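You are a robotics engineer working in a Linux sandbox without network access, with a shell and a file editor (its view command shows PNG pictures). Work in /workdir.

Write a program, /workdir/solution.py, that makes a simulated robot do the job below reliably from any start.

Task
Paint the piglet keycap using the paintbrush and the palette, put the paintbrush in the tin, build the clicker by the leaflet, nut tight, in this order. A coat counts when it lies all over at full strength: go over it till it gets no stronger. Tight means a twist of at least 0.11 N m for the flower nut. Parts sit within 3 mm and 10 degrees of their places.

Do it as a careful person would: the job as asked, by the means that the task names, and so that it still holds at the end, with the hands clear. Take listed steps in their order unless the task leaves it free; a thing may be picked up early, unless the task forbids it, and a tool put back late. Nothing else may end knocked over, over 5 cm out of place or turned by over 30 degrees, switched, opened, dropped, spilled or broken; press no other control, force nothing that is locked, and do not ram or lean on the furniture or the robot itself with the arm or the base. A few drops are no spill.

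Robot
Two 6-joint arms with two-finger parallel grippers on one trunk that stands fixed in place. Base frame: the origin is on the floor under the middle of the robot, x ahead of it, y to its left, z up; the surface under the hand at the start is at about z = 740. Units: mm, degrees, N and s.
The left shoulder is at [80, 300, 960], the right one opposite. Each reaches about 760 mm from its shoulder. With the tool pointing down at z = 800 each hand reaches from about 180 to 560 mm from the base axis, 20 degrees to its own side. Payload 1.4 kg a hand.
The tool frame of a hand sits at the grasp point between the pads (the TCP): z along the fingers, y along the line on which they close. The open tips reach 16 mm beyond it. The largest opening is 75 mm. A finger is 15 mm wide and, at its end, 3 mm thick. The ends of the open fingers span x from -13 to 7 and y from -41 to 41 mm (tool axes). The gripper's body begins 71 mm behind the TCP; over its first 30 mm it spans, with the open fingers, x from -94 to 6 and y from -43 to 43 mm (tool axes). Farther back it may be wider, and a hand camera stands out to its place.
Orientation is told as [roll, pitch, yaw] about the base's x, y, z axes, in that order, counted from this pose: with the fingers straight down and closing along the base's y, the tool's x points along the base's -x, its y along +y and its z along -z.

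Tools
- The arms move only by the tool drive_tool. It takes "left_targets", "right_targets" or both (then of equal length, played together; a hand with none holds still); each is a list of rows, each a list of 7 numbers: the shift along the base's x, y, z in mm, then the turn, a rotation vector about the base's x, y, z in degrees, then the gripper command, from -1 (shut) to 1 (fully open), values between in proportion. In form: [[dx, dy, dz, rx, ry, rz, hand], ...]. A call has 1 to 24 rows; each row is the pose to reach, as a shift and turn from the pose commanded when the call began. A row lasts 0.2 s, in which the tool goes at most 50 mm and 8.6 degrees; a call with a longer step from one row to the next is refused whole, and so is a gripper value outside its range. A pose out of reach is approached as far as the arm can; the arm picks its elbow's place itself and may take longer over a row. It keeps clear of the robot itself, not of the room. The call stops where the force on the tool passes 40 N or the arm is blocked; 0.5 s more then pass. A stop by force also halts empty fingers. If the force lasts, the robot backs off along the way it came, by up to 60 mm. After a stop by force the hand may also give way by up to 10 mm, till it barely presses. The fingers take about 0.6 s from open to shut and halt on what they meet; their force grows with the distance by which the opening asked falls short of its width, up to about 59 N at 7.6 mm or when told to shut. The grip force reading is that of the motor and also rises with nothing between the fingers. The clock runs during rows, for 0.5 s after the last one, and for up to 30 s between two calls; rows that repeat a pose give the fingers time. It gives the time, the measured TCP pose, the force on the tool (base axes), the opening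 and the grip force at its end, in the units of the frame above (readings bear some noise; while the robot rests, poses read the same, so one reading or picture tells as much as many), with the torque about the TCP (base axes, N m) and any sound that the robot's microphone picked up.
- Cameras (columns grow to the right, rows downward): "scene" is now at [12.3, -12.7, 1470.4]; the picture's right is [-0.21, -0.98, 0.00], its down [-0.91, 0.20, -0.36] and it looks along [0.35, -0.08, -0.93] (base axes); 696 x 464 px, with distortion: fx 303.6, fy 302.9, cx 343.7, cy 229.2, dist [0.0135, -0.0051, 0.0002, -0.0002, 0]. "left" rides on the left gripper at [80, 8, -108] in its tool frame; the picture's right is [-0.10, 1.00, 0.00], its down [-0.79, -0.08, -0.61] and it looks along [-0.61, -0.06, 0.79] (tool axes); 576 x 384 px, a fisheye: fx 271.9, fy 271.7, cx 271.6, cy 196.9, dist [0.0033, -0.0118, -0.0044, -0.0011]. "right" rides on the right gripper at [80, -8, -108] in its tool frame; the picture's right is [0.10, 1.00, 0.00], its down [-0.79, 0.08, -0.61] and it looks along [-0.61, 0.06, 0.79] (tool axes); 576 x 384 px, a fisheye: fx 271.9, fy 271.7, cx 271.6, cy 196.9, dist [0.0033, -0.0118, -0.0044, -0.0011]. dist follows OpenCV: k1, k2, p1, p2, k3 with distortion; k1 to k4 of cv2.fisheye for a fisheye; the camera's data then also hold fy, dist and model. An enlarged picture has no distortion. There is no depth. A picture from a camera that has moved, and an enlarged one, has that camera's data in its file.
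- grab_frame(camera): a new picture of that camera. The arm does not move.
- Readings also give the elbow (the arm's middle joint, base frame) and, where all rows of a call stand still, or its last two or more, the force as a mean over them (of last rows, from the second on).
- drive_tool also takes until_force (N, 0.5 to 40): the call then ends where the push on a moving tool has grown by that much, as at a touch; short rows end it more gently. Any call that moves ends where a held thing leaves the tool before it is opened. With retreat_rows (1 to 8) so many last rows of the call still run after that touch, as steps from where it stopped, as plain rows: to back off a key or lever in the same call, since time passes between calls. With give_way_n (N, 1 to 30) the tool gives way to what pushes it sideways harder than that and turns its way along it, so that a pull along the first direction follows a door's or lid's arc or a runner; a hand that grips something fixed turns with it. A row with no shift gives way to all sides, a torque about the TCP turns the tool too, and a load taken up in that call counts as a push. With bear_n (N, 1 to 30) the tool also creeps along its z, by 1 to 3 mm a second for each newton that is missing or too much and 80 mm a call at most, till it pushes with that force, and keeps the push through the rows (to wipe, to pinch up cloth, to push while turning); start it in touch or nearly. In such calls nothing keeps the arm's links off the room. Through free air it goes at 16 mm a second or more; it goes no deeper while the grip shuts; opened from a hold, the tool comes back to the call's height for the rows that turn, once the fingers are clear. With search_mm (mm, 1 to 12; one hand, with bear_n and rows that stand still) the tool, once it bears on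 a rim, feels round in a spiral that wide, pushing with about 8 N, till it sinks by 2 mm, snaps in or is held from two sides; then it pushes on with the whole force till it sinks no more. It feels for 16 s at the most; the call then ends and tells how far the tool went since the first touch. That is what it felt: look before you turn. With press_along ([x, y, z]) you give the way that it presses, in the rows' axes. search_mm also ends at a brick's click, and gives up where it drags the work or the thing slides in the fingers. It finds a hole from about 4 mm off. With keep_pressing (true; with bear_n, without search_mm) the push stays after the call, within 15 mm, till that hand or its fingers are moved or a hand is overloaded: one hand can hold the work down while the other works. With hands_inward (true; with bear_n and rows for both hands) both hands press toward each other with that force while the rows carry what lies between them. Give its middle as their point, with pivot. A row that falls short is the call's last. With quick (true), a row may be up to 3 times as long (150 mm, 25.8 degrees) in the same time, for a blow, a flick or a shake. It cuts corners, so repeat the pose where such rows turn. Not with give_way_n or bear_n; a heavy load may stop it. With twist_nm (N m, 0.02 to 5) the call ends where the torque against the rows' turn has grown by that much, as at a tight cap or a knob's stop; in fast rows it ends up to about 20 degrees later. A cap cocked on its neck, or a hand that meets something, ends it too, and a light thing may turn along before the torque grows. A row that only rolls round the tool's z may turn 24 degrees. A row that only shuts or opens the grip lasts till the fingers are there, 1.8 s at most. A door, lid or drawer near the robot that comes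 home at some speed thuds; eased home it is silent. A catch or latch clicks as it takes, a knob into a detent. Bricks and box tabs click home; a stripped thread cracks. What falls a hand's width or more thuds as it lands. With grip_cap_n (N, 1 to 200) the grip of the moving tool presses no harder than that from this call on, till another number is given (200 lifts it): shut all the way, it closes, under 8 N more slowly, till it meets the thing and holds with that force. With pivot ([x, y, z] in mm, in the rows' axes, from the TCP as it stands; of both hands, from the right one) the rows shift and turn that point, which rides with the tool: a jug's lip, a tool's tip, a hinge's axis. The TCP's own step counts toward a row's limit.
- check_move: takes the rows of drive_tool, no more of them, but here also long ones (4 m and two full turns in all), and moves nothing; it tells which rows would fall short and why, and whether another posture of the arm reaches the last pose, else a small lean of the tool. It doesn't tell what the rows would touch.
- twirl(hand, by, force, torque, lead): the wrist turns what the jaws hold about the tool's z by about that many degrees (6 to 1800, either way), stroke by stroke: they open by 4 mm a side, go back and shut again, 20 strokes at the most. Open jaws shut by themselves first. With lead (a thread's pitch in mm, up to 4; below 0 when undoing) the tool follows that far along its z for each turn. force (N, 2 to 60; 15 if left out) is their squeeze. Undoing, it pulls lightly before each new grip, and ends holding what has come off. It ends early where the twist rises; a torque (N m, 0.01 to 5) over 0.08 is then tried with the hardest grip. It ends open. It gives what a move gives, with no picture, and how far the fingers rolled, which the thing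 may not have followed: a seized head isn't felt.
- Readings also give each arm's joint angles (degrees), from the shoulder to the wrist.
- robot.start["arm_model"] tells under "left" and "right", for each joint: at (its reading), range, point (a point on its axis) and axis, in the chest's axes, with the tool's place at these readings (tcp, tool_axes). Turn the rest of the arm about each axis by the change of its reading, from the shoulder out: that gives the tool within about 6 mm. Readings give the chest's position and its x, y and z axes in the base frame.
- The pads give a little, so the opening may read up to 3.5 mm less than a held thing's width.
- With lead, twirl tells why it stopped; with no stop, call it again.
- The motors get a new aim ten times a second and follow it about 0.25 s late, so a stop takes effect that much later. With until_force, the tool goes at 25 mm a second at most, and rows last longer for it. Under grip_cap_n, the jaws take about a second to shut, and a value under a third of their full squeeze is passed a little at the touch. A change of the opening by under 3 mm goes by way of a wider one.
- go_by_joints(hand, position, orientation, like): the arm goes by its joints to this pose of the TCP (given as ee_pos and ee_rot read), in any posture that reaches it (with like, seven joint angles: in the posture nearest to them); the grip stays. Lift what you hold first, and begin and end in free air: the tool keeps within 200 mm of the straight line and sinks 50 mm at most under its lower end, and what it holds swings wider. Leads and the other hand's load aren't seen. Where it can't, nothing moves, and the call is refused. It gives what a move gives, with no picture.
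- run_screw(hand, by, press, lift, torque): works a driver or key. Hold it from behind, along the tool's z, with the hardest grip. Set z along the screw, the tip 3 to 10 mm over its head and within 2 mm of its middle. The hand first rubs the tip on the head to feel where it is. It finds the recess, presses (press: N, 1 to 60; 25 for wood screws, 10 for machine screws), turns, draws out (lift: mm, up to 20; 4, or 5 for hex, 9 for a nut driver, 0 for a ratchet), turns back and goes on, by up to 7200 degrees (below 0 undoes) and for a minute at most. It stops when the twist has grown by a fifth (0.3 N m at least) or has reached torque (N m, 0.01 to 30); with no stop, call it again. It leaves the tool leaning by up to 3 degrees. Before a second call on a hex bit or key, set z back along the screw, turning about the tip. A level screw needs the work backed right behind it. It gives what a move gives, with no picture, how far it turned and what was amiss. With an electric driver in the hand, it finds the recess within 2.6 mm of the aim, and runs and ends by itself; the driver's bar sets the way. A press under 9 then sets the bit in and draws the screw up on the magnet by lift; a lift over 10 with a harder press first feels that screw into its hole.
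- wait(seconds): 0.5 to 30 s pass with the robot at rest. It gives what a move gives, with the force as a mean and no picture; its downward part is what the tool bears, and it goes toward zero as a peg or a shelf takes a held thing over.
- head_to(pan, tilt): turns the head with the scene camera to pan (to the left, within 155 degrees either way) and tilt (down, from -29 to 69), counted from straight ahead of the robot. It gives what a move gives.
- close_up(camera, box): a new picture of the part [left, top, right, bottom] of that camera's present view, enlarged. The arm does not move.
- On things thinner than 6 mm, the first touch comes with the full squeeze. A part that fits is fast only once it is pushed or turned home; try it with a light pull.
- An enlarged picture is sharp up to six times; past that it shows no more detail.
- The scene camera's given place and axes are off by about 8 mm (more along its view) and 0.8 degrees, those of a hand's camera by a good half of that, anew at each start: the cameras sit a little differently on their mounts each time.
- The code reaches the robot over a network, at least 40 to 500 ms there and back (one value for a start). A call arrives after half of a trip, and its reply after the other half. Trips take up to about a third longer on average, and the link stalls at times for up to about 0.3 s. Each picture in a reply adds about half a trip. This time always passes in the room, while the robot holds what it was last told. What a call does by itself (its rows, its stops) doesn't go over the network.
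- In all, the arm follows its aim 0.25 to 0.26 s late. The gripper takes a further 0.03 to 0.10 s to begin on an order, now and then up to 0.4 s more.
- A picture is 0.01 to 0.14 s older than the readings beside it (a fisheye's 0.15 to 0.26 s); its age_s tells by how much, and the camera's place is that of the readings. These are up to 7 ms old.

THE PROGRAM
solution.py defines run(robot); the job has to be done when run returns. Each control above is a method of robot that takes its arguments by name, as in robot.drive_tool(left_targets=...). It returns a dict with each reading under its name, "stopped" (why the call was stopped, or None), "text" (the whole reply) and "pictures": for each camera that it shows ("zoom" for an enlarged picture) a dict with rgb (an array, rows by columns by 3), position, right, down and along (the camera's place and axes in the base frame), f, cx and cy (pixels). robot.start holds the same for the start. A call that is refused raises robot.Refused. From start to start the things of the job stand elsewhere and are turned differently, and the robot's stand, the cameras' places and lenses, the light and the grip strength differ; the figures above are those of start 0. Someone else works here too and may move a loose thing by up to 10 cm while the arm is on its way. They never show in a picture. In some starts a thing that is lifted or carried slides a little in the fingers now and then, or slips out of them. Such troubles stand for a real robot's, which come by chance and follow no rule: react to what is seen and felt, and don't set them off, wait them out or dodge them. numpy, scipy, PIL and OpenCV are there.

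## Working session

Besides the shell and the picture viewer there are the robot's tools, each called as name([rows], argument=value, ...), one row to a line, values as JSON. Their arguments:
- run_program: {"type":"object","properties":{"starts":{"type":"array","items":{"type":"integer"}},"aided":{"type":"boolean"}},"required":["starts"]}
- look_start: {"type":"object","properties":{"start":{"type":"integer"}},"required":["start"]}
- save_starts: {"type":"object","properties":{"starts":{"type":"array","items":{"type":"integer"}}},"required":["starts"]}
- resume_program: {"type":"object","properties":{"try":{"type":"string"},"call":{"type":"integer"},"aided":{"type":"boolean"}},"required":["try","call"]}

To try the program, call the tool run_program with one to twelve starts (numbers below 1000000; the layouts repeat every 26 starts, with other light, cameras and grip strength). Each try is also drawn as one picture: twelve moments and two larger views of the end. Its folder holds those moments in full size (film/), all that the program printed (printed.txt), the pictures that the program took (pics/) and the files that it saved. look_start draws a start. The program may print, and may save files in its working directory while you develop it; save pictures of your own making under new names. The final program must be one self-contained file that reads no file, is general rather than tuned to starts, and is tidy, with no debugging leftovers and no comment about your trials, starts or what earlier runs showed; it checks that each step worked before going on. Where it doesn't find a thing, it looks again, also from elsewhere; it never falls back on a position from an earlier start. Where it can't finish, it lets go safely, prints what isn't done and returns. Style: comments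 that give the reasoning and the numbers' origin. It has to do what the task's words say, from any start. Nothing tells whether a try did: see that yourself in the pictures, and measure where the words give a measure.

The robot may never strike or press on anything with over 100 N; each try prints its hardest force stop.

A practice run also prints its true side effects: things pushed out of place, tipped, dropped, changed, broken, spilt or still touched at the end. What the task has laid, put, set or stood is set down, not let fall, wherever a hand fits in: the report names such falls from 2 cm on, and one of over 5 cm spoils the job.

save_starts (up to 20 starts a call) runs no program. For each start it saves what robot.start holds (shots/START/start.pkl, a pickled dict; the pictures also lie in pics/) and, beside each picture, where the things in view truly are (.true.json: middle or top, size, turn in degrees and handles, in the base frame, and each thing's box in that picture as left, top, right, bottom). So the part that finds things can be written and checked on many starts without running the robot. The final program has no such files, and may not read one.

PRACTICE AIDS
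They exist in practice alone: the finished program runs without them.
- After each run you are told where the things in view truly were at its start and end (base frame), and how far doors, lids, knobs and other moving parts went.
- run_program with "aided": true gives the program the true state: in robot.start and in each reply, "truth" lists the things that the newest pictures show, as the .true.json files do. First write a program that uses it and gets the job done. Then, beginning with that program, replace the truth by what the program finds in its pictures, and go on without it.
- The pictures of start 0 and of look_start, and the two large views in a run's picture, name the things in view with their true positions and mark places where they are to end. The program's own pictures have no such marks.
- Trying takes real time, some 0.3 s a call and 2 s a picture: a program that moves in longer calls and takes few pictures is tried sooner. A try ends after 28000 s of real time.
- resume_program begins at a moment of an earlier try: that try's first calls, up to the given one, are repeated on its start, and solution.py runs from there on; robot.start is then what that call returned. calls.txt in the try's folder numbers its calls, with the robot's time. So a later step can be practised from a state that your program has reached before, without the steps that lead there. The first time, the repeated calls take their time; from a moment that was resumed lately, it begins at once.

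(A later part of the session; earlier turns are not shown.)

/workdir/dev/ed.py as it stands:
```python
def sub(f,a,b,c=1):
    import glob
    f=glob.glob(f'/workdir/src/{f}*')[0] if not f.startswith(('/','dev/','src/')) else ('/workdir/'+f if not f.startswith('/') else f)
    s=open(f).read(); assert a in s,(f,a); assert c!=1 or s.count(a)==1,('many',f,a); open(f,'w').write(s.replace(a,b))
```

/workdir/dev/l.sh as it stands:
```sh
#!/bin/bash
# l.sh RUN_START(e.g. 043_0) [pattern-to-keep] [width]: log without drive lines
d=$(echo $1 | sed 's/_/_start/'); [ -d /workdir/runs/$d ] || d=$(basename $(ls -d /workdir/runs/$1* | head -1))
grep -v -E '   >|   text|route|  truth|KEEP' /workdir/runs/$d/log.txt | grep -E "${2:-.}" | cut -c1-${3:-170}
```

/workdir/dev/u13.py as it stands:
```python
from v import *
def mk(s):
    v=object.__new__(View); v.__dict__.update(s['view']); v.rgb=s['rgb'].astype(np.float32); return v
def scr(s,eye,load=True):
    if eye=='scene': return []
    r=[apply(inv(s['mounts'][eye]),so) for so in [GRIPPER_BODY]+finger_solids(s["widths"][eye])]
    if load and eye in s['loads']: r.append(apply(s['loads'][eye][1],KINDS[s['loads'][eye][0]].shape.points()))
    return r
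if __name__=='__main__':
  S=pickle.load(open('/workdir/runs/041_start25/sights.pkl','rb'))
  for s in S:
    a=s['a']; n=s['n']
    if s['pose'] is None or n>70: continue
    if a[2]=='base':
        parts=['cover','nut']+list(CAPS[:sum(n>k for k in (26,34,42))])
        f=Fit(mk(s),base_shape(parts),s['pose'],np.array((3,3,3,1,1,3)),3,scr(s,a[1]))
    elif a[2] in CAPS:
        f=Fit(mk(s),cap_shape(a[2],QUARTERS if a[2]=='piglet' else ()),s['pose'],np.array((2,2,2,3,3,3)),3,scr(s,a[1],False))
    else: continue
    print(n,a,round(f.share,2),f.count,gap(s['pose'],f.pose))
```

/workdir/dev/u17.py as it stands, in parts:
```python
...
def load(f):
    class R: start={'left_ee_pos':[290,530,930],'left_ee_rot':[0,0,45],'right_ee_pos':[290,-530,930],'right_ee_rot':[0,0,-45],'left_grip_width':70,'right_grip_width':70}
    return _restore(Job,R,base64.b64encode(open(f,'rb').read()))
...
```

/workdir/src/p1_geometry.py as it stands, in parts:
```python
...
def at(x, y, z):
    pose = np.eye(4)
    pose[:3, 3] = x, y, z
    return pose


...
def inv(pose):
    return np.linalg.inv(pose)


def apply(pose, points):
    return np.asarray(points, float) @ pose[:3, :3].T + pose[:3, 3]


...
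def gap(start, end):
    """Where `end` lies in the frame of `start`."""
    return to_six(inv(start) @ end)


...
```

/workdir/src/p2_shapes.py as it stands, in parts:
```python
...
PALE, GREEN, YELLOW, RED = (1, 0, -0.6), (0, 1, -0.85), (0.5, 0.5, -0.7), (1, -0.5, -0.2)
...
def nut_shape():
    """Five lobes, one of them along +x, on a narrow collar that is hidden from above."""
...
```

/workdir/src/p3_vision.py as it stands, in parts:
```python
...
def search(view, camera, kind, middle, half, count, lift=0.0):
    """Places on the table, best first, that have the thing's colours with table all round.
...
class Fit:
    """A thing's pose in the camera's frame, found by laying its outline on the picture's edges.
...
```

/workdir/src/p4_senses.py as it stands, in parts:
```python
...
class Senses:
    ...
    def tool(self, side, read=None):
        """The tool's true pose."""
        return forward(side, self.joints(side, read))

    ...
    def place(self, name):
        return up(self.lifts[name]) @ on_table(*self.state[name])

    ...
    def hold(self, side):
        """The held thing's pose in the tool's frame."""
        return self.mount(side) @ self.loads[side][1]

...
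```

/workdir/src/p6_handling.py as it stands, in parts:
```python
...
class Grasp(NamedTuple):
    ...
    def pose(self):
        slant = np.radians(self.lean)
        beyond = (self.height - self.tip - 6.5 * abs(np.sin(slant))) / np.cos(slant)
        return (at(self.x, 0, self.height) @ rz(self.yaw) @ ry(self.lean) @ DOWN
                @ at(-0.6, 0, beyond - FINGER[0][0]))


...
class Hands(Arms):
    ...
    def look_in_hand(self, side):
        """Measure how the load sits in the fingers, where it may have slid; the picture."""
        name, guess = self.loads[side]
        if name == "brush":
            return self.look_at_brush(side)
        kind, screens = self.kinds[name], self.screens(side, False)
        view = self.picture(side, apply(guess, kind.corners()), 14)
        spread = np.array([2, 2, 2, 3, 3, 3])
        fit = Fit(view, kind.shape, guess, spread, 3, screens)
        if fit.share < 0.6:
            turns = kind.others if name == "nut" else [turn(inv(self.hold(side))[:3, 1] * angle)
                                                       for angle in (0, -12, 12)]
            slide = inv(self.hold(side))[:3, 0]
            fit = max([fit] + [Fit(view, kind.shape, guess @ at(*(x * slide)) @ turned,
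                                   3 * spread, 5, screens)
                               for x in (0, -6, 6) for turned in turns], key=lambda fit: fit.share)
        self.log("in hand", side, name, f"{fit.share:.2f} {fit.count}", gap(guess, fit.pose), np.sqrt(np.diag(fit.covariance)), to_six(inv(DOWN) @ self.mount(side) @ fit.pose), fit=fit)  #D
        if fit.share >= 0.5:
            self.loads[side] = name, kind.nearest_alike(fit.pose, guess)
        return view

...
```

View /workdir/view/a.png

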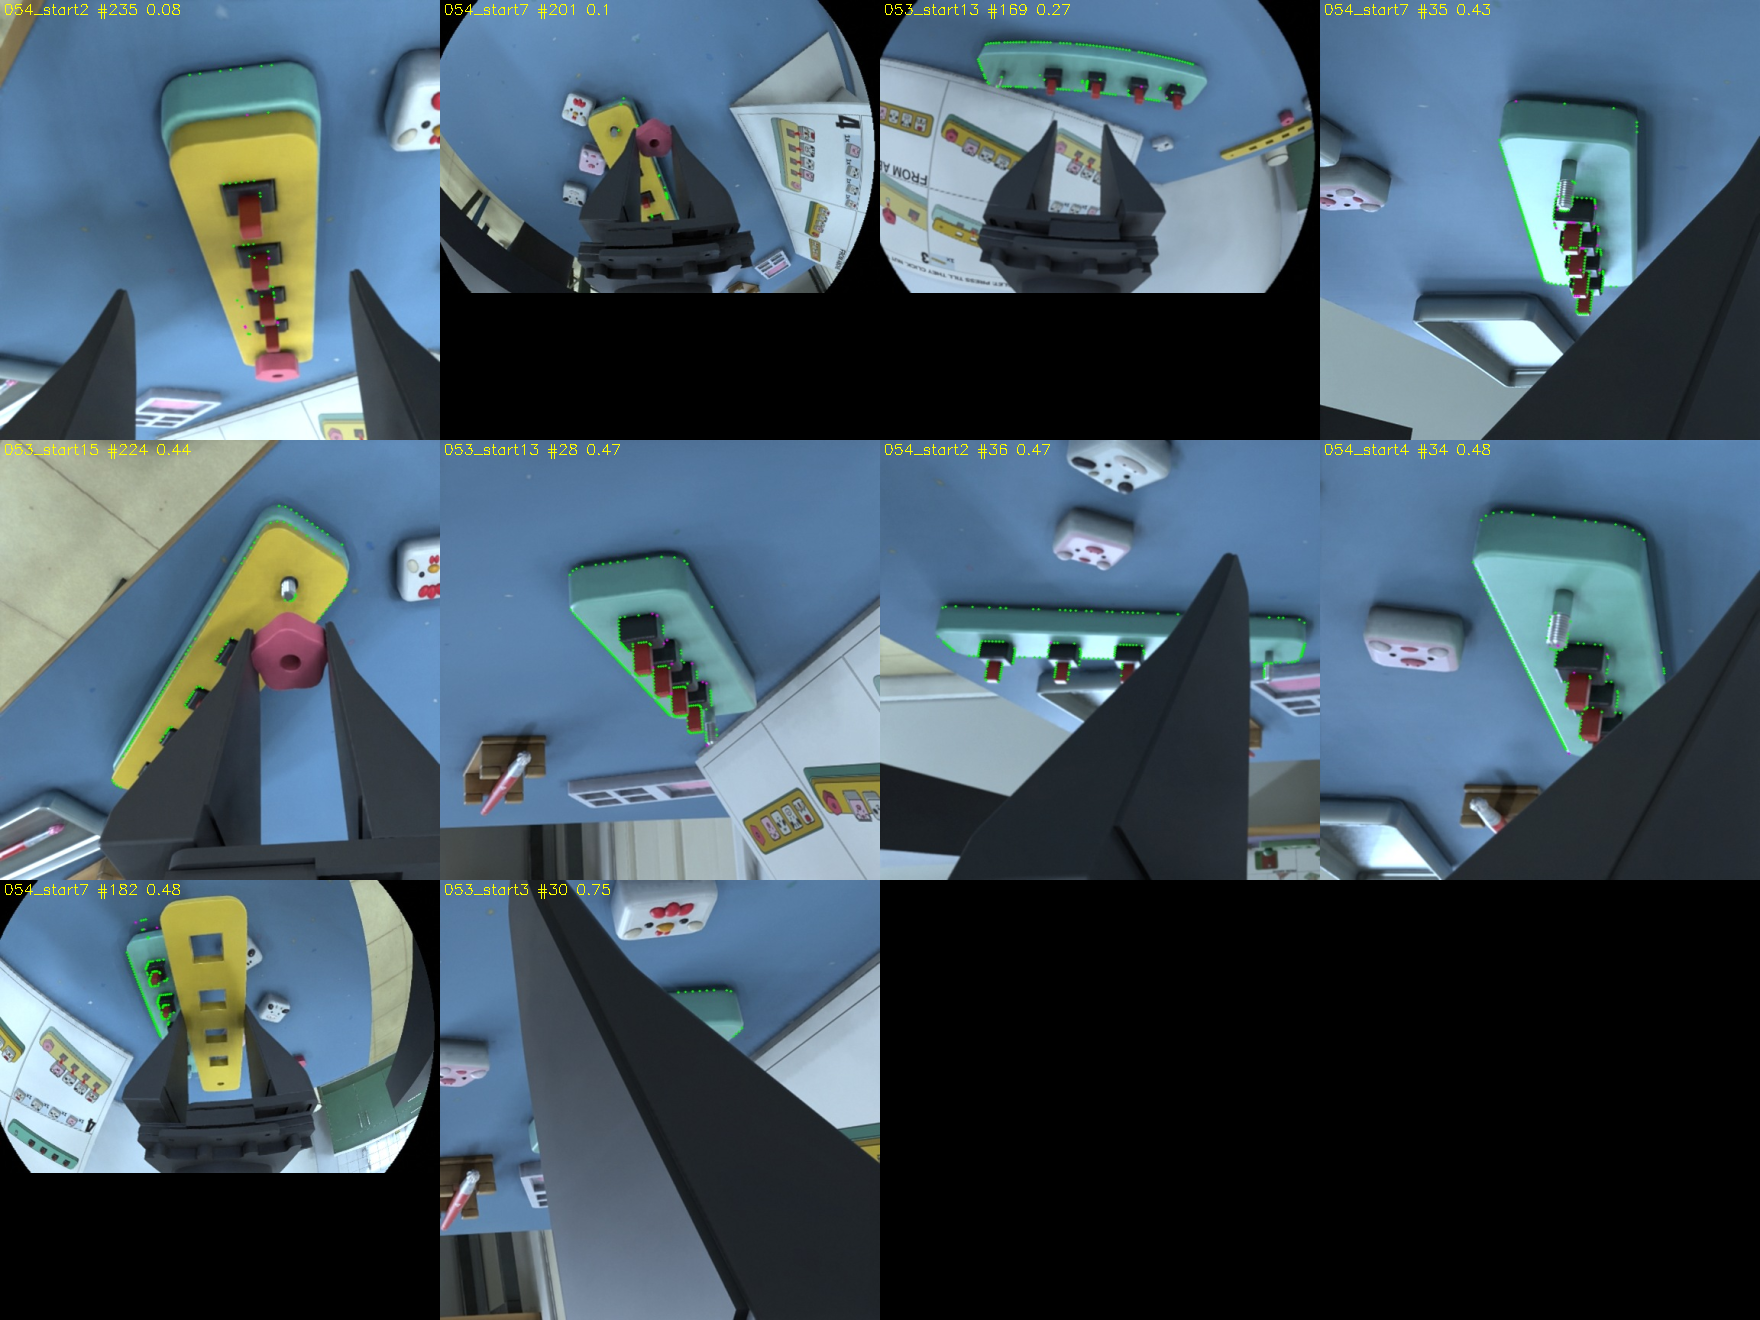

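```bash
cd /workdir; cat > dev/edit17.py <<'EOF'
from ed import sub
sub('p2','''PALE, GREEN, YELLOW, RED = (1, 0, -0.6), (0, 1, -0.85), (0.5, 0.5, -0.7), (1, -0.5, -0.2)
''','''PALE, GREEN, YELLOW, RED = (1, 0, -0.6), (0, 1, -0.85), (0.5, 0.5, -0.7), (1, -1, 0.23)
''')
sub('p6','''        hold = inv(self.tool(side)) @ self.place(name)
        hold[1, 3], hold[:3, :3] = 0, inv(grasp.pose())[:3, :3]
''','''        spot, hold = (grasp.x, 0, grasp.height), inv(grasp.pose())
        pinched = apply(inv(self.tool(side)) @ self.place(name), spot) * (1, 0, 1)
        hold[:3, 3] += pinched - apply(hold, spot)
''')
EOF
cd dev; PYTHONPATH=.:$PYTHONPATH python3 edit17.py; grep -n "RED\b" ../src/*; cat > u35.py <<'EOF'
from u13 import *
import re
old=nut_shape(); old.contrasts[:80]=(1,-.5,-.2); new=nut_shape()
R={}
for d in sorted(glob.glob('/workdir/runs/054_*')):
    S=pickle.load(open(d+'/sights.pkl','rb')); log={int(m[1]):l for l in open(d+'/log.txt') if (m:=re.search(r'#(\d+)',l))}
    for s in S:
        a=s['a']
        if s['pose'] is None or a[2]!='nut' or a[0]=='candidate': continue
        v=mk(s); sc=scr(s,a[1],False)
        f=[Fit(v,sh,s['pose'],np.array((2,2,2,3,3,3.)),3,sc) for sh in (old,new)]
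        R.setdefault((a[0],a[1]=='scene'),[]).append([f[0].share,f[1].share,*np.abs(gap(f[0].pose,f[1].pose))])
        if a[0]=='in hand' and min(f[0].share,f[1].share)<.75: print(d[14:],s['n'],f[0].share,f[1].share,gap(f[0].pose,f[1].pose))
for k,v in R.items(): v=np.array(v); print(k,len(v),'mean',v.mean(0),'min',v.min(0)[:2])
EOF
python3 u35.py
```

```text
../src/p2_shapes.py:114:PALE, GREEN, YELLOW, RED = (1, 0, -0.6), (0, 1, -0.85), (0.5, 0.5, -0.7), (1, -1, 0.23)
../src/p2_shapes.py:214:    shape = Shape().add_slab(outline, 3.6, NUT_HEIGHT, RED, top=0.4, foot=0.4)Traceback (most recent call last):
  File "/workdir/dev/u35.py", line 9, in <module>
    if s['pose'] is None or a[2]!='nut' or a[0]=='candidate': continue
                            ^^^^^^^^^^^
ValueError: The truth value of an array with more than one element is ambiguous. Use a.any() or a.all()
```

```bash
cd /workdir/dev; sed -i "s/if s\['pose'\] is None or a\[2\]!='nut'/if s['pose'] is None or len(a)<3 or str(a[2])!='nut'/" u35.py; python3 u35.py
```

```text
054_start2 208 0.6027397260273972 0.8904109589041096 [-0.66 -0.39 -0.81 -0.22  0.52  0.04]
054_start24 250 0.410958904109589 0.8055555555555556 [-0.09 -0.9   1.02 -1.11  1.09  1.87]
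054_start24 253 0.6666666666666666 0.8333333333333334 [ 0.06  0.    0.07  0.15 -0.23 -0.27]
054_start7 198 0.4915254237288136 0.4745762711864407 [-0.08  0.09  0.07  0.25  0.36 -0.33]
('see', True) 9 mean [0.94 0.94 0.06 0.04 0.11 0.06 0.06 0.03] min [0.9  0.89]
('see', False) 15 mean [0.93 0.92 0.01 0.01 0.02 0.03 0.02 0.03] min [0.87 0.88]
('in hand', False) 23 mean [0.79 0.86 0.09 0.12 0.16 0.15 0.19 0.18] min [0.41 0.47]
('part', False) 115 mean [0.79 0.88 0.05 0.05 0.2  0.22 0.23 0.08] min [0.57 0.73]
('not there', False) 1 mean [0. 0. 0. 0. 0. 0. 0. 0.] min [0. 0.]
```

```bash
cd /workdir; cat > dev/edit18.py <<'EOF'
from ed import sub
sub('p6','''            fit = max([fit] + [Fit(view, kind.shape, guess @ at(*(x * slide)) @ turned,
                                   3 * spread, 5, screens)
                               for x in (0, -6, 6) for turned in turns], key=lambda fit: fit.share)
''','''            far = [Fit(view, kind.shape, guess @ at(*(x * slide)) @ turned, 3 * spread, 5, screens)
                   for x in (0, -6, 6) for turned in turns]
            fit = max([fit] + [other for other in far if other.share >= 0.6],
                      key=lambda fit: fit.share)
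''')
EOF
cd dev; PYTHONPATH=.:$PYTHONPATH python3 edit18.py; cd ..; dev/l.sh 054_23 . 170 | awk '/STEP put the cover on/{p=1} /STEP put the nut/{p=0} p' | head -40; grep -A3 -E "hover cover|\] height" runs/054_start23/log.txt | grep -E "truth (cover|base)" | head -8| cut -c1-140
```

```text
[406 786] STEP put the cover on 
[410 796] see left cover share 0.88 seen 0.55 chi 3 [-0.76  1.37  2.55 -0.47 -0.33  0.42] [0.19 0.19 0.79 1.1  0.48 0.15] #187
[412 799] see left cover share 0.87 seen 0.53 chi 4 [-0.4   1.33 -0.01 -0.25 -0.06 -0.07] [0.15 0.15 0.52 0.76 0.33 0.14] #188
[416 808] at grasp left cover [-90.6   0.   16.6   0.   -0.  180. ] [-0.12 -0.19 -0.71  0.1  -0.1   0.08] 
[419 812] in hand left cover 0.82 127 [ 1.5  -0.41  0.26  0.66 -0.08 -0.26] [0.11 0.1  0.36 0.8  0.24 0.11] [-91.7    0.41 -15.69   0.13   1.04 179.74] #189
[421 816] see left base share 0.75 seen 0.44 chi 6 [-0.45 -1.03 -1.42 -1.17  0.58  0.01] [0.28 0.37 0.84 0.41 0.45 0.23] #190
[423 818] see left base share 0.67 seen 0.49 chi 3 [-1.39  2.17  0.04  0.7   0.3   0.29] [0.23 0.36 0.69 0.36 0.38 0.23] #191
[425 821] in hand left cover 0.81 125 [-0.    0.1  -0.11  0.3   0.04  0.11] [0.1  0.1  0.35 0.86 0.25 0.1 ] [-91.69   0.35 -15.85   0.02   1.48 179.81] #192
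[427 826] hover cover [ 0.19 -0.43 44.09  0.11 -0.08  0.06] 
[429 829] in hand left cover 0.82 127 [ 0.08 -0.03  2.67 -0.41 -1.51 -0.05] [0.11 0.1  0.35 0.8  0.23 0.1 ] [-91.76   0.43 -13.19   2.39   0.84 179.73] #193
[429 829] height [ 0.16 -0.06 22.67 -0.4  -2.   -0.08] 
[429 829] TROUBLE put the cover on the cover has caught on the switches 
[431 834] STEP put the cover on 
[433 836] see left base share 0.74 seen 0.44 chi 6 [ 0.44 -1.41 -0.13 -1.03  0.37  0.05] [0.28 0.39 0.86 0.4  0.42 0.23] #194
[435 838] see left base share 0.75 seen 0.50 chi 4 [-0.98  1.67 -0.1   0.86  0.33  0.28] [0.24 0.38 0.71 0.35 0.39 0.23] #195
[437 840] in hand left cover 0.85 132 [ 0.15 -0.03  0.1  -0.28 -0.16 -0.01] [0.1  0.11 0.36 0.87 0.25 0.1 ] [-91.9    0.45 -13.13   2.61   0.38 179.72] #196
[440 847] hover cover [-0.28  0.36 43.18 -0.02 -0.02  0.11] 
[442 851] in hand left cover 0.70 108 [-0.03  0.07 -0.06  0.44  0.21  0.05] [0.13 0.1  0.36 0.82 0.23 0.11] [-91.87   0.38 -13.19   2.29   1.06 179.78] #197
[442 851] height [ 0.13  0.46 19.73  0.41  0.19  0.16] 
[445 854] part left cover 0.87 153 [ 0.21  0.59  1.8   0.15 -0.22 -0.03] #198
[427 826]   truth cover [342.0, -100.0, 788.0] -121.00 1 [782.0, 793.0] | est 
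[427 826]   truth base [344.0, -100.0, 759.0] -121.00 0 [740.0, 778.0] | est [ 339.86  -99.8  -120.05]
[429 829]   truth cover [344.0, -100.0, 766.0] -121.00 2 [758.0, 774.0] | est 
[429 829]   truth base [344.0, -100.0, 759.0] -121.00 0 [740.0, 778.0] | est [ 339.86  -99.8  -120.05]
[440 847]   truth cover [344.0, -100.0, 786.0] -121.00 0 [781.0, 791.0] | est 
[440 847]   truth base [344.0, -100.0, 759.0] -121.00 0 [740.0, 778.0] | est [ 339.83  -99.71 -120.18]
[442 851]   truth cover [344.0, -100.0, 763.0] -121.00 0 [758.0, 768.0] | est 
[442 851]   truth base [344.0, -100.0, 759.0] -121.00 0 [740.0, 778.0] | est [ 339.83  -99.71 -120.18]
```

```bash
cd /workdir; dev/l.sh 054_2 . 150 | awk '/STEP tighten/{p=1} /STEP click/{p=0} p' | grep -v "part left" | tail -32; grep -B6 "finger has caught" runs/054_start2/log.txt | cut -c1-200
```

```text
[532 1076] part right nut 0.70 73 [ -0.95   0.39  -0.46   0.08   0.09 -11.28] #225
[536 1087] stroke 5 2.40 False 159.47 
[538 1092] part right nut 0.80 83 [ 0.03  1.7   0.26 -0.35  0.11 53.61] #226
[542 1102] stroke 6 2.04 False 159.90 
[544 1107] part right nut 0.75 78 [ 1.65  0.42 -0.97  0.43 -0.26 56.65] #227
[551 1132] stroke 7 0.66 False 158.87 
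[553 1137] part right nut 0.68 71 [ 1.51 -0.12  0.46 -0.14  0.72 55.97] #228
[560 1163] stroke 8 0.97 False 159.47 
[562 1168] part right nut 0.69 72 [ -0.51  -0.22   0.12   0.13   0.2  -14.41] #229
[569 1193] stroke 9 0.80 False 159.17 
[571 1198] part right nut 0.76 79 [ 1.03 -1.09 -0.25 -0.54 -0.18 56.33] #230
[578 1223] stroke 10 0.28 False 159.08 
[580 1228] part right nut 0.70 73 [-1.04 -0.74 -0.47  0.01 -0.06 56.25] #231
[587 1253] stroke 11 -0.28 False 159.08 
[589 1258] part right nut 0.72 75 [-2.14 -0.5  -0.64  0.19 -0.22 60.96] #232
[596 1284] stroke 12 -0.57 False 159.07 
[598 1289] part right nut 0.66 69 [-1.19  1.38 -0.68 -0.28 -0.3  56.69] #233
[604 1314] stroke 13 -0.89 True 126.97 
[606 1319] part right nut 0.68 71 [ 0.8   3.93 -0.61  0.27  0.3  20.38] #234
[607 1321] TROUBLE tighten the nut a finger has caught on the nut 
[610 1328] STEP tighten the nut 
[610 1328] nut plan right 116.35 -43.65 (48, 12, 6, -85, 0, -30) 
[615 1340] not there left base 0.08 35 [0.77 0.63 0.45 0.15 0.12 0.39] #235
[617 1340] candidate left base base [358.14  70.58] 0.68 275 [np.float64(0.68)] #236
[617 1340] see left base share 0.68 seen 0.64 chi 140 [ 1.18 -7.89  0.1  -0.39 -0.14 -1.54] [0.65 0.26 0.42 0.52 0.3  0.14] #237
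[619 1343] see left base share 0.63 seen 0.69 chi 23 [ 0.52 -2.26 -0.13 -0.96 -0.06 -0.28] [0.3  0.15 0.28 0.28 0.18 0.11] #238
[621 1350] at grasp left base [-90.69   0.    23.06   0.   -30.     0.  ] [ 1.23  0.92  0.26 -0.22  0.13 -0.05] 
[625 1360] see right base share 0.56 seen 0.42 chi 3 [-1.   -0.65 -0.5  -0.18  0.05  0.43] [0.25 0.2  0.35 0.38 0.3  0.12] #239
[626 1360] part right nut 0.94 98 [-0.35 -2.43 -3.75 -0.07  0.41 -7.76] #240
[635 1379] stroke 0 -0.60 True 0.92 
[637 1380] part right nut 0.74 77 [-2.28 -0.67 -1.47 -1.06 -0.5  71.07] #241
[641 1387] stroke 1 -1.93 True 1.01 
[604 1314] stroke 13 -0.89 True 126.97 
[605 1319]    > drive r 17 [-2.1, 0.4, -0.8, -1.1, -3.1, 126.9, 0.2]  => [426.2, 10.4, 787.2] [-2.0, -0.7, 115.8] F [1.8, 3.0, -1.2] T [-0.01, -0.02, -0.02] w 43.70 0.10 
[606 1319] part right nut 0.68 71 [ 0.8   3.93 -0.61  0.27  0.3  20.38] #234
[606 1319]   truth nut [428.0, 8.0, 774.0] -123.00 0 [767.0, 781.0] | est 
[606 1319]   truth base [366.0, 66.0, 759.0] -43.00 0 [740.0, 778.0] | est [360.14  57.58 -45.02]
[607 1321]    > drive r 4 [0.4, 4.0, 2.4, 0.0, 1.1, 0.2, 0.2]  => [428.3, 15.8, 795.8] [-2.1, -1.3, 116.1] F [-1.5, -1.8, 0.7] T [-0.01, -0.03, -0.01] w 43.70 0.10 
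[607 1321] TROUBLE tighten the nut a finger has caught on the nut 
```

```bash
cd /workdir; dev/l.sh 054_24 'STEP|TROUBLE|\] coat|scrub|dipped' 150 | awk "/STEP paint the piglet's fourth/{p=1} /STEP put the brush/{p=0} p" | head -70
```

```text
[309 484] STEP paint the piglet's fourth wall 
[333 526] dipped at [-30.12  -2.89   5.99] 
[344 547] scrub 0 5 cmd [ 7.3   3.82 -6.52] tip [ 7.05 -2.75 -0.5 ] tuft [0.75 0.  ] 
[347 553] scrub 0 -5 cmd [  6.27 -11.96  -6.05] tip [  6.84 -14.01   0.2 ] tuft [ 1.25 -9.25] 
[350 560] scrub 0 5 cmd [ 6.53  6.   -6.4 ] tip [ 5.26  1.27 -0.43] tuft [-0.75  4.  ] 
[353 566] scrub 0 -5 cmd [ 5.55 -9.31 -5.86] tip [ 6.41 -9.42  0.04] tuft [ 1.25 -4.25] 
[356 573] scrub 0.00 9.00 cmd [ 6.8  10.28 -6.46] tip [ 6.15  6.57 -0.15] tuft [-0.5  9.5] 
[357 573] coat [ 29  79 174  60] [ 74 195 176  69] 0 
[360 580] scrub 0.00 -10.00 cmd [  4.77 -14.62  -5.81] tip [  4.87 -14.03   0.22] tuft [-0.75 -9.25] 
[361 580] coat [ 45 168 172  60] [ 73 193 175  69] 0 
[364 586] scrub 0.00 9.00 cmd [ 7.3   9.9  -6.19] tip [ 6.51  4.94 -0.16] tuft [-0.25  8.  ] 
[365 586] coat [ 46 167 173  74] [ 73 191 175  87] 0 
[368 593] scrub 0.00 -10.00 cmd [  5.35 -14.78  -5.77] tip [  5.37 -15.52   0.37] tuft [ -0.5  -10.75] 
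[369 593] coat [ 45 169 174  77] [ 74 195 177  88] 1 
[372 600] scrub 0.00 9.00 cmd [ 7.58 10.32 -6.11] tip [ 6.55  5.93 -0.1 ] tuft [0.  9.5] 
[373 600] coat [ 43 169 172 157] [ 73 192 175 163] 0 
[376 606] scrub 0.00 -10.00 cmd [  5.7  -14.38  -5.65] tip [  6.73 -14.28   1.79] tuft [ 0.   -9.75] 
[377 606] coat [ 44 167 172 161] [ 74 192 174 163] 1 
[380 613] scrub 0.00 -10.00 cmd [  5.7  -14.47  -4.5 ] tip [  5.89 -14.55   0.84] tuft [ -0.25 -10.  ] 
[381 613] coat [ 60 167 173 160] [ 94 194 174 164] 0 
[384 620] scrub 0.00 -10.00 cmd [  5.87 -14.47  -5.03] tip [  6.41 -14.14   1.82] tuft [ 0.   -9.75] 
[385 620] coat [ 60 168 172 158] [ 93 193 174 162] 1 
[388 626] scrub 0.00 -10.00 cmd [  5.87 -14.56  -4.35] tip [  7.21 -14.95   1.29] tuft [ 1.   -9.75] 
[389 626] coat [ 60 168 172 160] [ 92 194 176 162] 2 
[392 633] scrub 0.00 -11.00 cmd [  5.17 -15.64  -4.64] tip [  6.17 -14.54   2.69] tuft [ -2.   -10.25] 
[393 633] coat [ 58 167 171 159] [ 93 193 174 162] 3 
[396 640] scrub 0.00 -11.00 cmd [  6.57 -15.91  -3.57] tip [  9.62 -15.62   3.16] tuft [  1.75 -11.5 ] 
[397 640] coat [ 58 166 173 160] [ 94 193 175 163] 4 
[400 646] scrub 0.00 -12.00 cmd [  5.35 -16.61  -2.99] tip [  6.86 -17.56   2.46] tuft [ -0.75 -13.5 ] 
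[401 646] coat [ 59 167 172 159] [ 95 193 175 164] 5 
[404 653] scrub 0.00 -12.00 cmd [  5.87 -15.71  -3.43] tip [  7.6  -16.07   3.27] tuft [ -0.75 -12.  ] 
[405 653] coat [ 59 166 172 158] [ 93 192 175 162] 6 
[408 660] scrub 0.00 -12.00 cmd [  6.4  -15.71  -2.87] tip [  5.91 -14.76   1.45] tuft [ -0.25 -10.25] 
[409 660] coat [ 59 169 172 160] [ 95 193 176 163] 7 
[412 666] scrub 0.00 -12.00 cmd [  6.57 -16.32  -4.21] tip [  7.64 -16.8    1.93] tuft [  1.   -12.25] 
[413 666] coat [ 59 167 172 161] [ 93 195 176 164] 8 
[414 668] TROUBLE paint the piglet's fourth wall the coat has stopped short of full strength 
[414 668] STEP paint the piglet's fourth wall 
[420 680] dipped at [-30.69  -3.67   6.07] 
[431 701] scrub 0 5 cmd [ 7.63  5.92 -5.32] tip [ 6.21  2.46 -0.54] tuft [-0.5   5.25] 
[434 707] scrub 0 -5 cmd [ 5.97 -9.19 -4.58] tip [ 6.43 -8.63  0.54] tuft [ 0.75 -3.5 ] 
[437 714] scrub 0.00 9.00 cmd [ 7.83  9.62 -6.65] tip [ 5.45  4.19 -0.6 ] tuft [-1.75  7.25] 
[438 714] coat [ 62 167 172 160] [ 93 194 177 163] 0 
[441 720] scrub 0.00 -10.00 cmd [  5.8  -14.54  -5.27] tip [  4.43 -14.64  -0.06] tuft [ -1.25 -10.5 ] 
[442 720] coat [ 59 167 171 159] [ 94 194 176 162] 1 
[445 727] scrub 0.00 -10.00 cmd [  6.67 -14.24  -5.9 ] tip [  4.94 -13.71   0.24] tuft [-0.75 -9.  ] 
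[446 727] coat [ 73 168 172 159] [211 195 176 163] 0 
[449 734] scrub -2.00 -10.00 cmd [  5.2  -14.59  -5.79] tip [  3.33 -13.77  -0.1 ] tuft [-2.5 -9. ] 
[450 734] coat [ 76 168 171 158] [207 193 175 163] 1 
[453 740] scrub -2.00 -10.00 cmd [  5.55 -14.94  -6.04] tip [  3.64 -14.63   0.09] tuft [-1.75 -9.  ] 
[454 740] coat [159 168 172 159] [211 195 177 163] 0 
[457 747] scrub 0.00 9.00 cmd [ 9.5   9.99 -6.95] tip [ 9.08  5.93 -0.42] tuft [2.5  8.75] 
[458 747] coat [161 170 175 159] [210 193 177 164] 1 
[461 754] scrub 0.00 -10.00 cmd [  6.87 -15.27  -5.73] tip [  6.52 -15.03  -0.21] tuft [  1. -10.] 
[462 754] coat [159 168 172 159] [210 194 176 164] 2 
```

```bash
cd /workdir; dev/l.sh 054_4 . 170 | awk '/STEP put the brush/{p=1} /STEP lay/{p=0} p'; awk '/STEP put the brush/{p=1} /STEP lay/{p=0} p' runs/054_start4/log.txt | grep -E '>|truth (tin|brush)' | cut -c1-190; for s in 2 4 7 8 17 23 24; do grep "truth tin" runs/054_start$s/log.txt | sed -n '1p;$p' | cut -c1-100; done; ls runs/054_start4 runs/054_start4/film
```

```text
[367 656] STEP put the brush in the tin 
[368 656] brush in hand [-0.01  0.09] 0.00 30.00 -15.07 8.77 [66.15 -0.01 41.97] #170
[368 656] easiest right 14.00 [ 205.08 -274.16  758.38  -23.02   24.35  -90.88] 
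[371 665] see right tin share 0.90 seen 0.48 chi 4 [ 2.48 -2.48  0.47 -1.59 -0.3   0.39] [0.81 0.69 1.43 0.96 1.   0.31] #171
[372 665] brush in hand [ 0.06 -0.46] 0.00 30.20 -14.13 8.05 [66.42 -0.02 41.46] #172
[378 678] in tin 155 #173
[369 662]    > drive r 22 [-69.4, -185.7, -164.4, -78.2, 51.5, 93.7, -1.0]  => [239.6, -248.3, 818.8] [-12.0, 17.8, 53.8] F [-1.5, 1.0, -0.2] T [-0.02, -0.03, -0.07] w 7.80 52.60 
[370 665]    > drive r 10 [-34.4, -45.7, -14.5, 5.8, 43.7, 27.0, -1.0]  => [206.0, -292.8, 804.9] [34.1, 23.0, 99.2] F [-1.1, -0.5, 0.0] T [-0.02, -0.02, 0.03] w 7.80 53.40 
[373 667]    > drive r 7 [-1.9, -0.6, -16.4, 0.5, 0.9, -1.2, -1.0]  => [203.3, -294.3, 788.6] [35.4, 22.4, 98.5] F [-2.8, -0.7, 1.1] T [-0.01, -0.12, -0.02] w 7.80 53.00 
[374 670]    > drive r 8 [0.7, 0.8, -22.4, 0.1, -0.3, -0.0, -1.0]  => [204.0, -293.4, 767.5] [35.8, 22.3, 98.7] F [1.6, 0.3, 0.0] T [-0.05, 0.07, -0.08] w 7.80 53.30 
[375 671]    > drive r 2 [0.0, 0.0, 0.0, 0.0, 0.0, 0.0, -0.3]  => [202.7, -293.8, 768.2] [36.1, 22.5, 98.7] F [-0.3, 0.3, 0.9] T [-0.06, 0.09, 0.0] w 26.90 0.10 
[376 673]    > drive r 5 [0.0, 0.0, 35.0, 0.0, 0.0, 0.0, -0.3]  => [205.4, -293.0, 799.2] [35.1, 22.2, 98.3] F [0.4, 0.4, -0.6] T [0.03, -0.05, -0.02] w 26.90 0.00 
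[377 678]    > drive r 22 [80.2, -238.9, 131.0, -25.7, -41.4, -132.3, -0.3]  => [283.5, -531.8, 927.4] [2.5, 1.3, -46.9] F [0.4, 0.3, -0.8] T [-0.02, 0.0, 0.03] w 26.90 0.00 
[378 678]   truth tin [215.0, -276.0, 749.0] -97.00 0 [740.0, 758.0] | est [ 207.56 -274.25   86.63]
[14 5]   truth tin [333.0, -280.0, 749.0] -91.00 0 [740.0, 758.0] | est [ 328.04 -275.95   89.15]
[757 1619]   truth tin [333.0, -280.0, 749.0] -91.00 0 [740.0, 758.0] | est [ 330.03 -282.45   88.97
[14 4]   truth tin [209.0, -276.0, 749.0] -94.00 0 [740.0, 758.0] | est [ 208.54 -278.37   84.94]
[597 1142]   truth tin [215.0, -276.0, 749.0] -97.00 0 [740.0, 758.0] | est [ 207.33 -274.17   86.66
[14 5]   truth tin [264.0, -359.0, 749.0] -98.00 0 [740.0, 758.0] | est [ 263.28 -360.1    81.17]
[791 1675]   truth tin [259.0, -358.0, 749.0] -98.00 0 [740.0, 758.0] | est [ 265.37 -359.34   81.69
[14 4]   truth tin [247.0, -130.0, 749.0] 87.00 0 [740.0, 758.0] | est [ 246.22 -130.39   86.82]
[708 1251]   truth tin [243.0, -130.0, 749.0] 87.00 0 [740.0, 758.0] | est [ 248.8  -124.75   88.61]
[14 4]   truth tin [265.0, -238.0, 749.0] -97.00 0 [740.0, 758.0] | est [ 270.44 -232.5    83.62]
[804 1522]   truth tin [262.0, -238.0, 749.0] -97.00 0 [740.0, 758.0] | est [ 270.71 -231.43   84.62
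[14 4]   truth tin [323.0, -372.0, 749.0] -81.00 0 [740.0, 758.0] | est [ 323.55 -367.92   99.4 ]
[733 1511]   truth tin [318.0, -372.0, 749.0] -81.00 0 [740.0, 758.0] | est [ 321.69 -372.13   99.17
[14 4]   truth tin [360.0, -299.0, 749.0] -94.00 0 [740.0, 758.0] | est [ 361.39 -295.63   85.95]
[829 1459]   truth tin [356.0, -299.0, 749.0] -94.00 0 [740.0, 758.0] | est [ 353.72 -294.99   87.17
runs/054_start4:
calls.txt
dbg
film
film.png
keep_10.pkl
keep_11.pkl
keep_12.pkl
keep_13.pkl
keep_14.pkl
keep_15.pkl
keep_16.pkl
keep_17.pkl
keep_5.pkl
keep_6.pkl
keep_7.pkl
keep_8.pkl
keep_9.pkl
log.txt
pics
printed.txt
sights.pkl
solution.py

runs/054_start4/film:
00_0s.png
01_37s.png
02_77s.png
03_117s.png
04_176s.png
05_261s.png
06_418s.png
07_590s.png
08_776s.png
09_910s.png
10_1071s.png
11_1193s.png
```

```bash
cd /workdir; cat > dev/low2.py <<'EOF'
import glob,cv2,numpy as np,sys
ims=[]
for d in sorted(glob.glob(f'/workdir/runs/{sys.argv[1]}')):
    for f in glob.glob(d+'/dbg/*_intin*'):
        im=cv2.resize(cv2.imread(f),None,fx=2,fy=2); cv2.putText(im,d[18:],(3,14),0,.5,(0,255,255)); ims.append(im)
cv2.imwrite('/workdir/view/a.png',np.hstack(ims))
EOF
python3 dev/low2.py '05[34]_*'; grep "truth brush" runs/054_start4/log.txt | tail -1; python3 - <<'EOF'
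import pickle,glob
for d in sorted(glob.glob('/workdir/runs/054_*')):
    S=pickle.load(open(d+'/sights.pkl','rb')); t=S[-1]['truth']
    print(d[-8:],{k:(t[k]['centre'],t[k]['yaw'],t[k].get('tilt'),t[k].get('foot_top_z')) for k in ('paintbrush','tin')})
EOF
```

```text
[51 65]   truth brush [314.0, -168.0, 762.0] 1.00 90 [757.0, 768.0] | est [ 310.71 -164.54   92.32]
4_start0 {'paintbrush': ([310.0, -308.0, 762.0], 2.0, 90, [757.0, 768.0]), 'tin': ([229.0, -242.0, 749.0], -94.0, 0, [740.0, 758.0])}
_start17 {'paintbrush': ([259.0, -237.0, 749.0], 173.0, 90, [742.0, 755.0]), 'tin': ([262.0, -238.0, 749.0], -97.0, 0, [740.0, 758.0])}
4_start2 {'paintbrush': ([332.0, -279.0, 749.0], -1.0, 90, [743.0, 754.0]), 'tin': ([333.0, -280.0, 749.0], -91.0, 0, [740.0, 758.0])}
_start23 {'paintbrush': ([318.0, -375.0, 749.0], 10.0, 90, [742.0, 755.0]), 'tin': ([318.0, -372.0, 749.0], -81.0, 0, [740.0, 758.0])}
_start24 {'paintbrush': ([351.0, -301.0, 748.0], -4.0, 90, [742.0, 755.0]), 'tin': ([356.0, -299.0, 749.0], -94.0, 0, [740.0, 758.0])}
4_start4 {'paintbrush': ([190.0, -271.0, 749.0], -7.0, 90, [742.0, 755.0]), 'tin': ([215.0, -276.0, 749.0], -97.0, 0, [740.0, 758.0])}
4_start7 {'paintbrush': ([257.0, -360.0, 748.0], -10.0, 90, [742.0, 755.0]), 'tin': ([259.0, -358.0, 749.0], -98.0, 0, [740.0, 758.0])}
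4_start8 {'paintbrush': ([239.0, -126.0, 748.0], 176.0, 90, [742.0, 755.0]), 'tin': ([243.0, -130.0, 749.0], 87.0, 0, [740.0, 758.0])}
```

View /workdir/view/a.png

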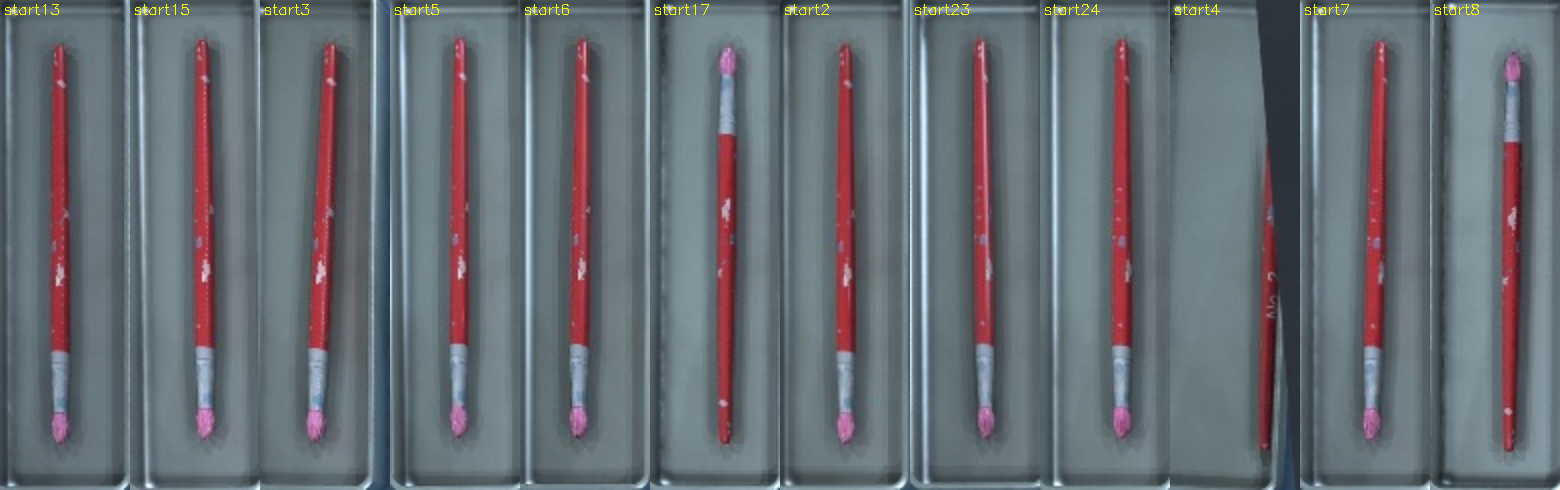

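```bash
cd /workdir; wc -l src/*; cat dev/build.py; cat dev/ed.py
```

```text
   149 src/p1_geometry.py
   322 src/p2_shapes.py
   255 src/p3_vision.py
   270 src/p4_senses.py
   258 src/p5_motion.py
   431 src/p6_handling.py
   240 src/p7_painting.py
   299 src/p8_building.py
    77 src/p9_job.py
  2301 total
"""python3 dev/build.py [experiment.py [keep.pkl]] | final | dev"""
import sys,glob,re,base64
src=''.join(open(f).read() for f in sorted(glob.glob('/workdir/src/p*.py')))
try: src=src.replace('HEADER\n',open('/workdir/src/header.txt').read())
except FileNotFoundError: pass
a=sys.argv[1:]
if a and a[0]=='final':
    src=''.join(l for l in src.splitlines(True) if not l.rstrip().endswith('#D'))
else:
    src+=open('/workdir/dev/shim.py').read()
    if a and a[0]=='dev': src+='KEEP_SIGHTS=False\n'
    elif a and a[0]!='full': src+=open(a[0]).read()
    if len(a)>1: src+='\nBLOB=%r\n'%base64.b64encode(open(a[1],'rb').read()).decode()
compile(src,'solution.py','exec')
open('/workdir/solution.py','w').write(src); print(len(src.splitlines()),'lines')
def sub(f,a,b,c=1):
    import glob
    f=glob.glob(f'/workdir/src/{f}*')[0] if not f.startswith(('/','dev/','src/')) else ('/workdir/'+f if not f.startswith('/') else f)
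    s=open(f).read(); assert a in s,(f,a); assert c!=1 or s.count(a)==1,('many',f,a); open(f,'w').write(s.replace(a,b))
```

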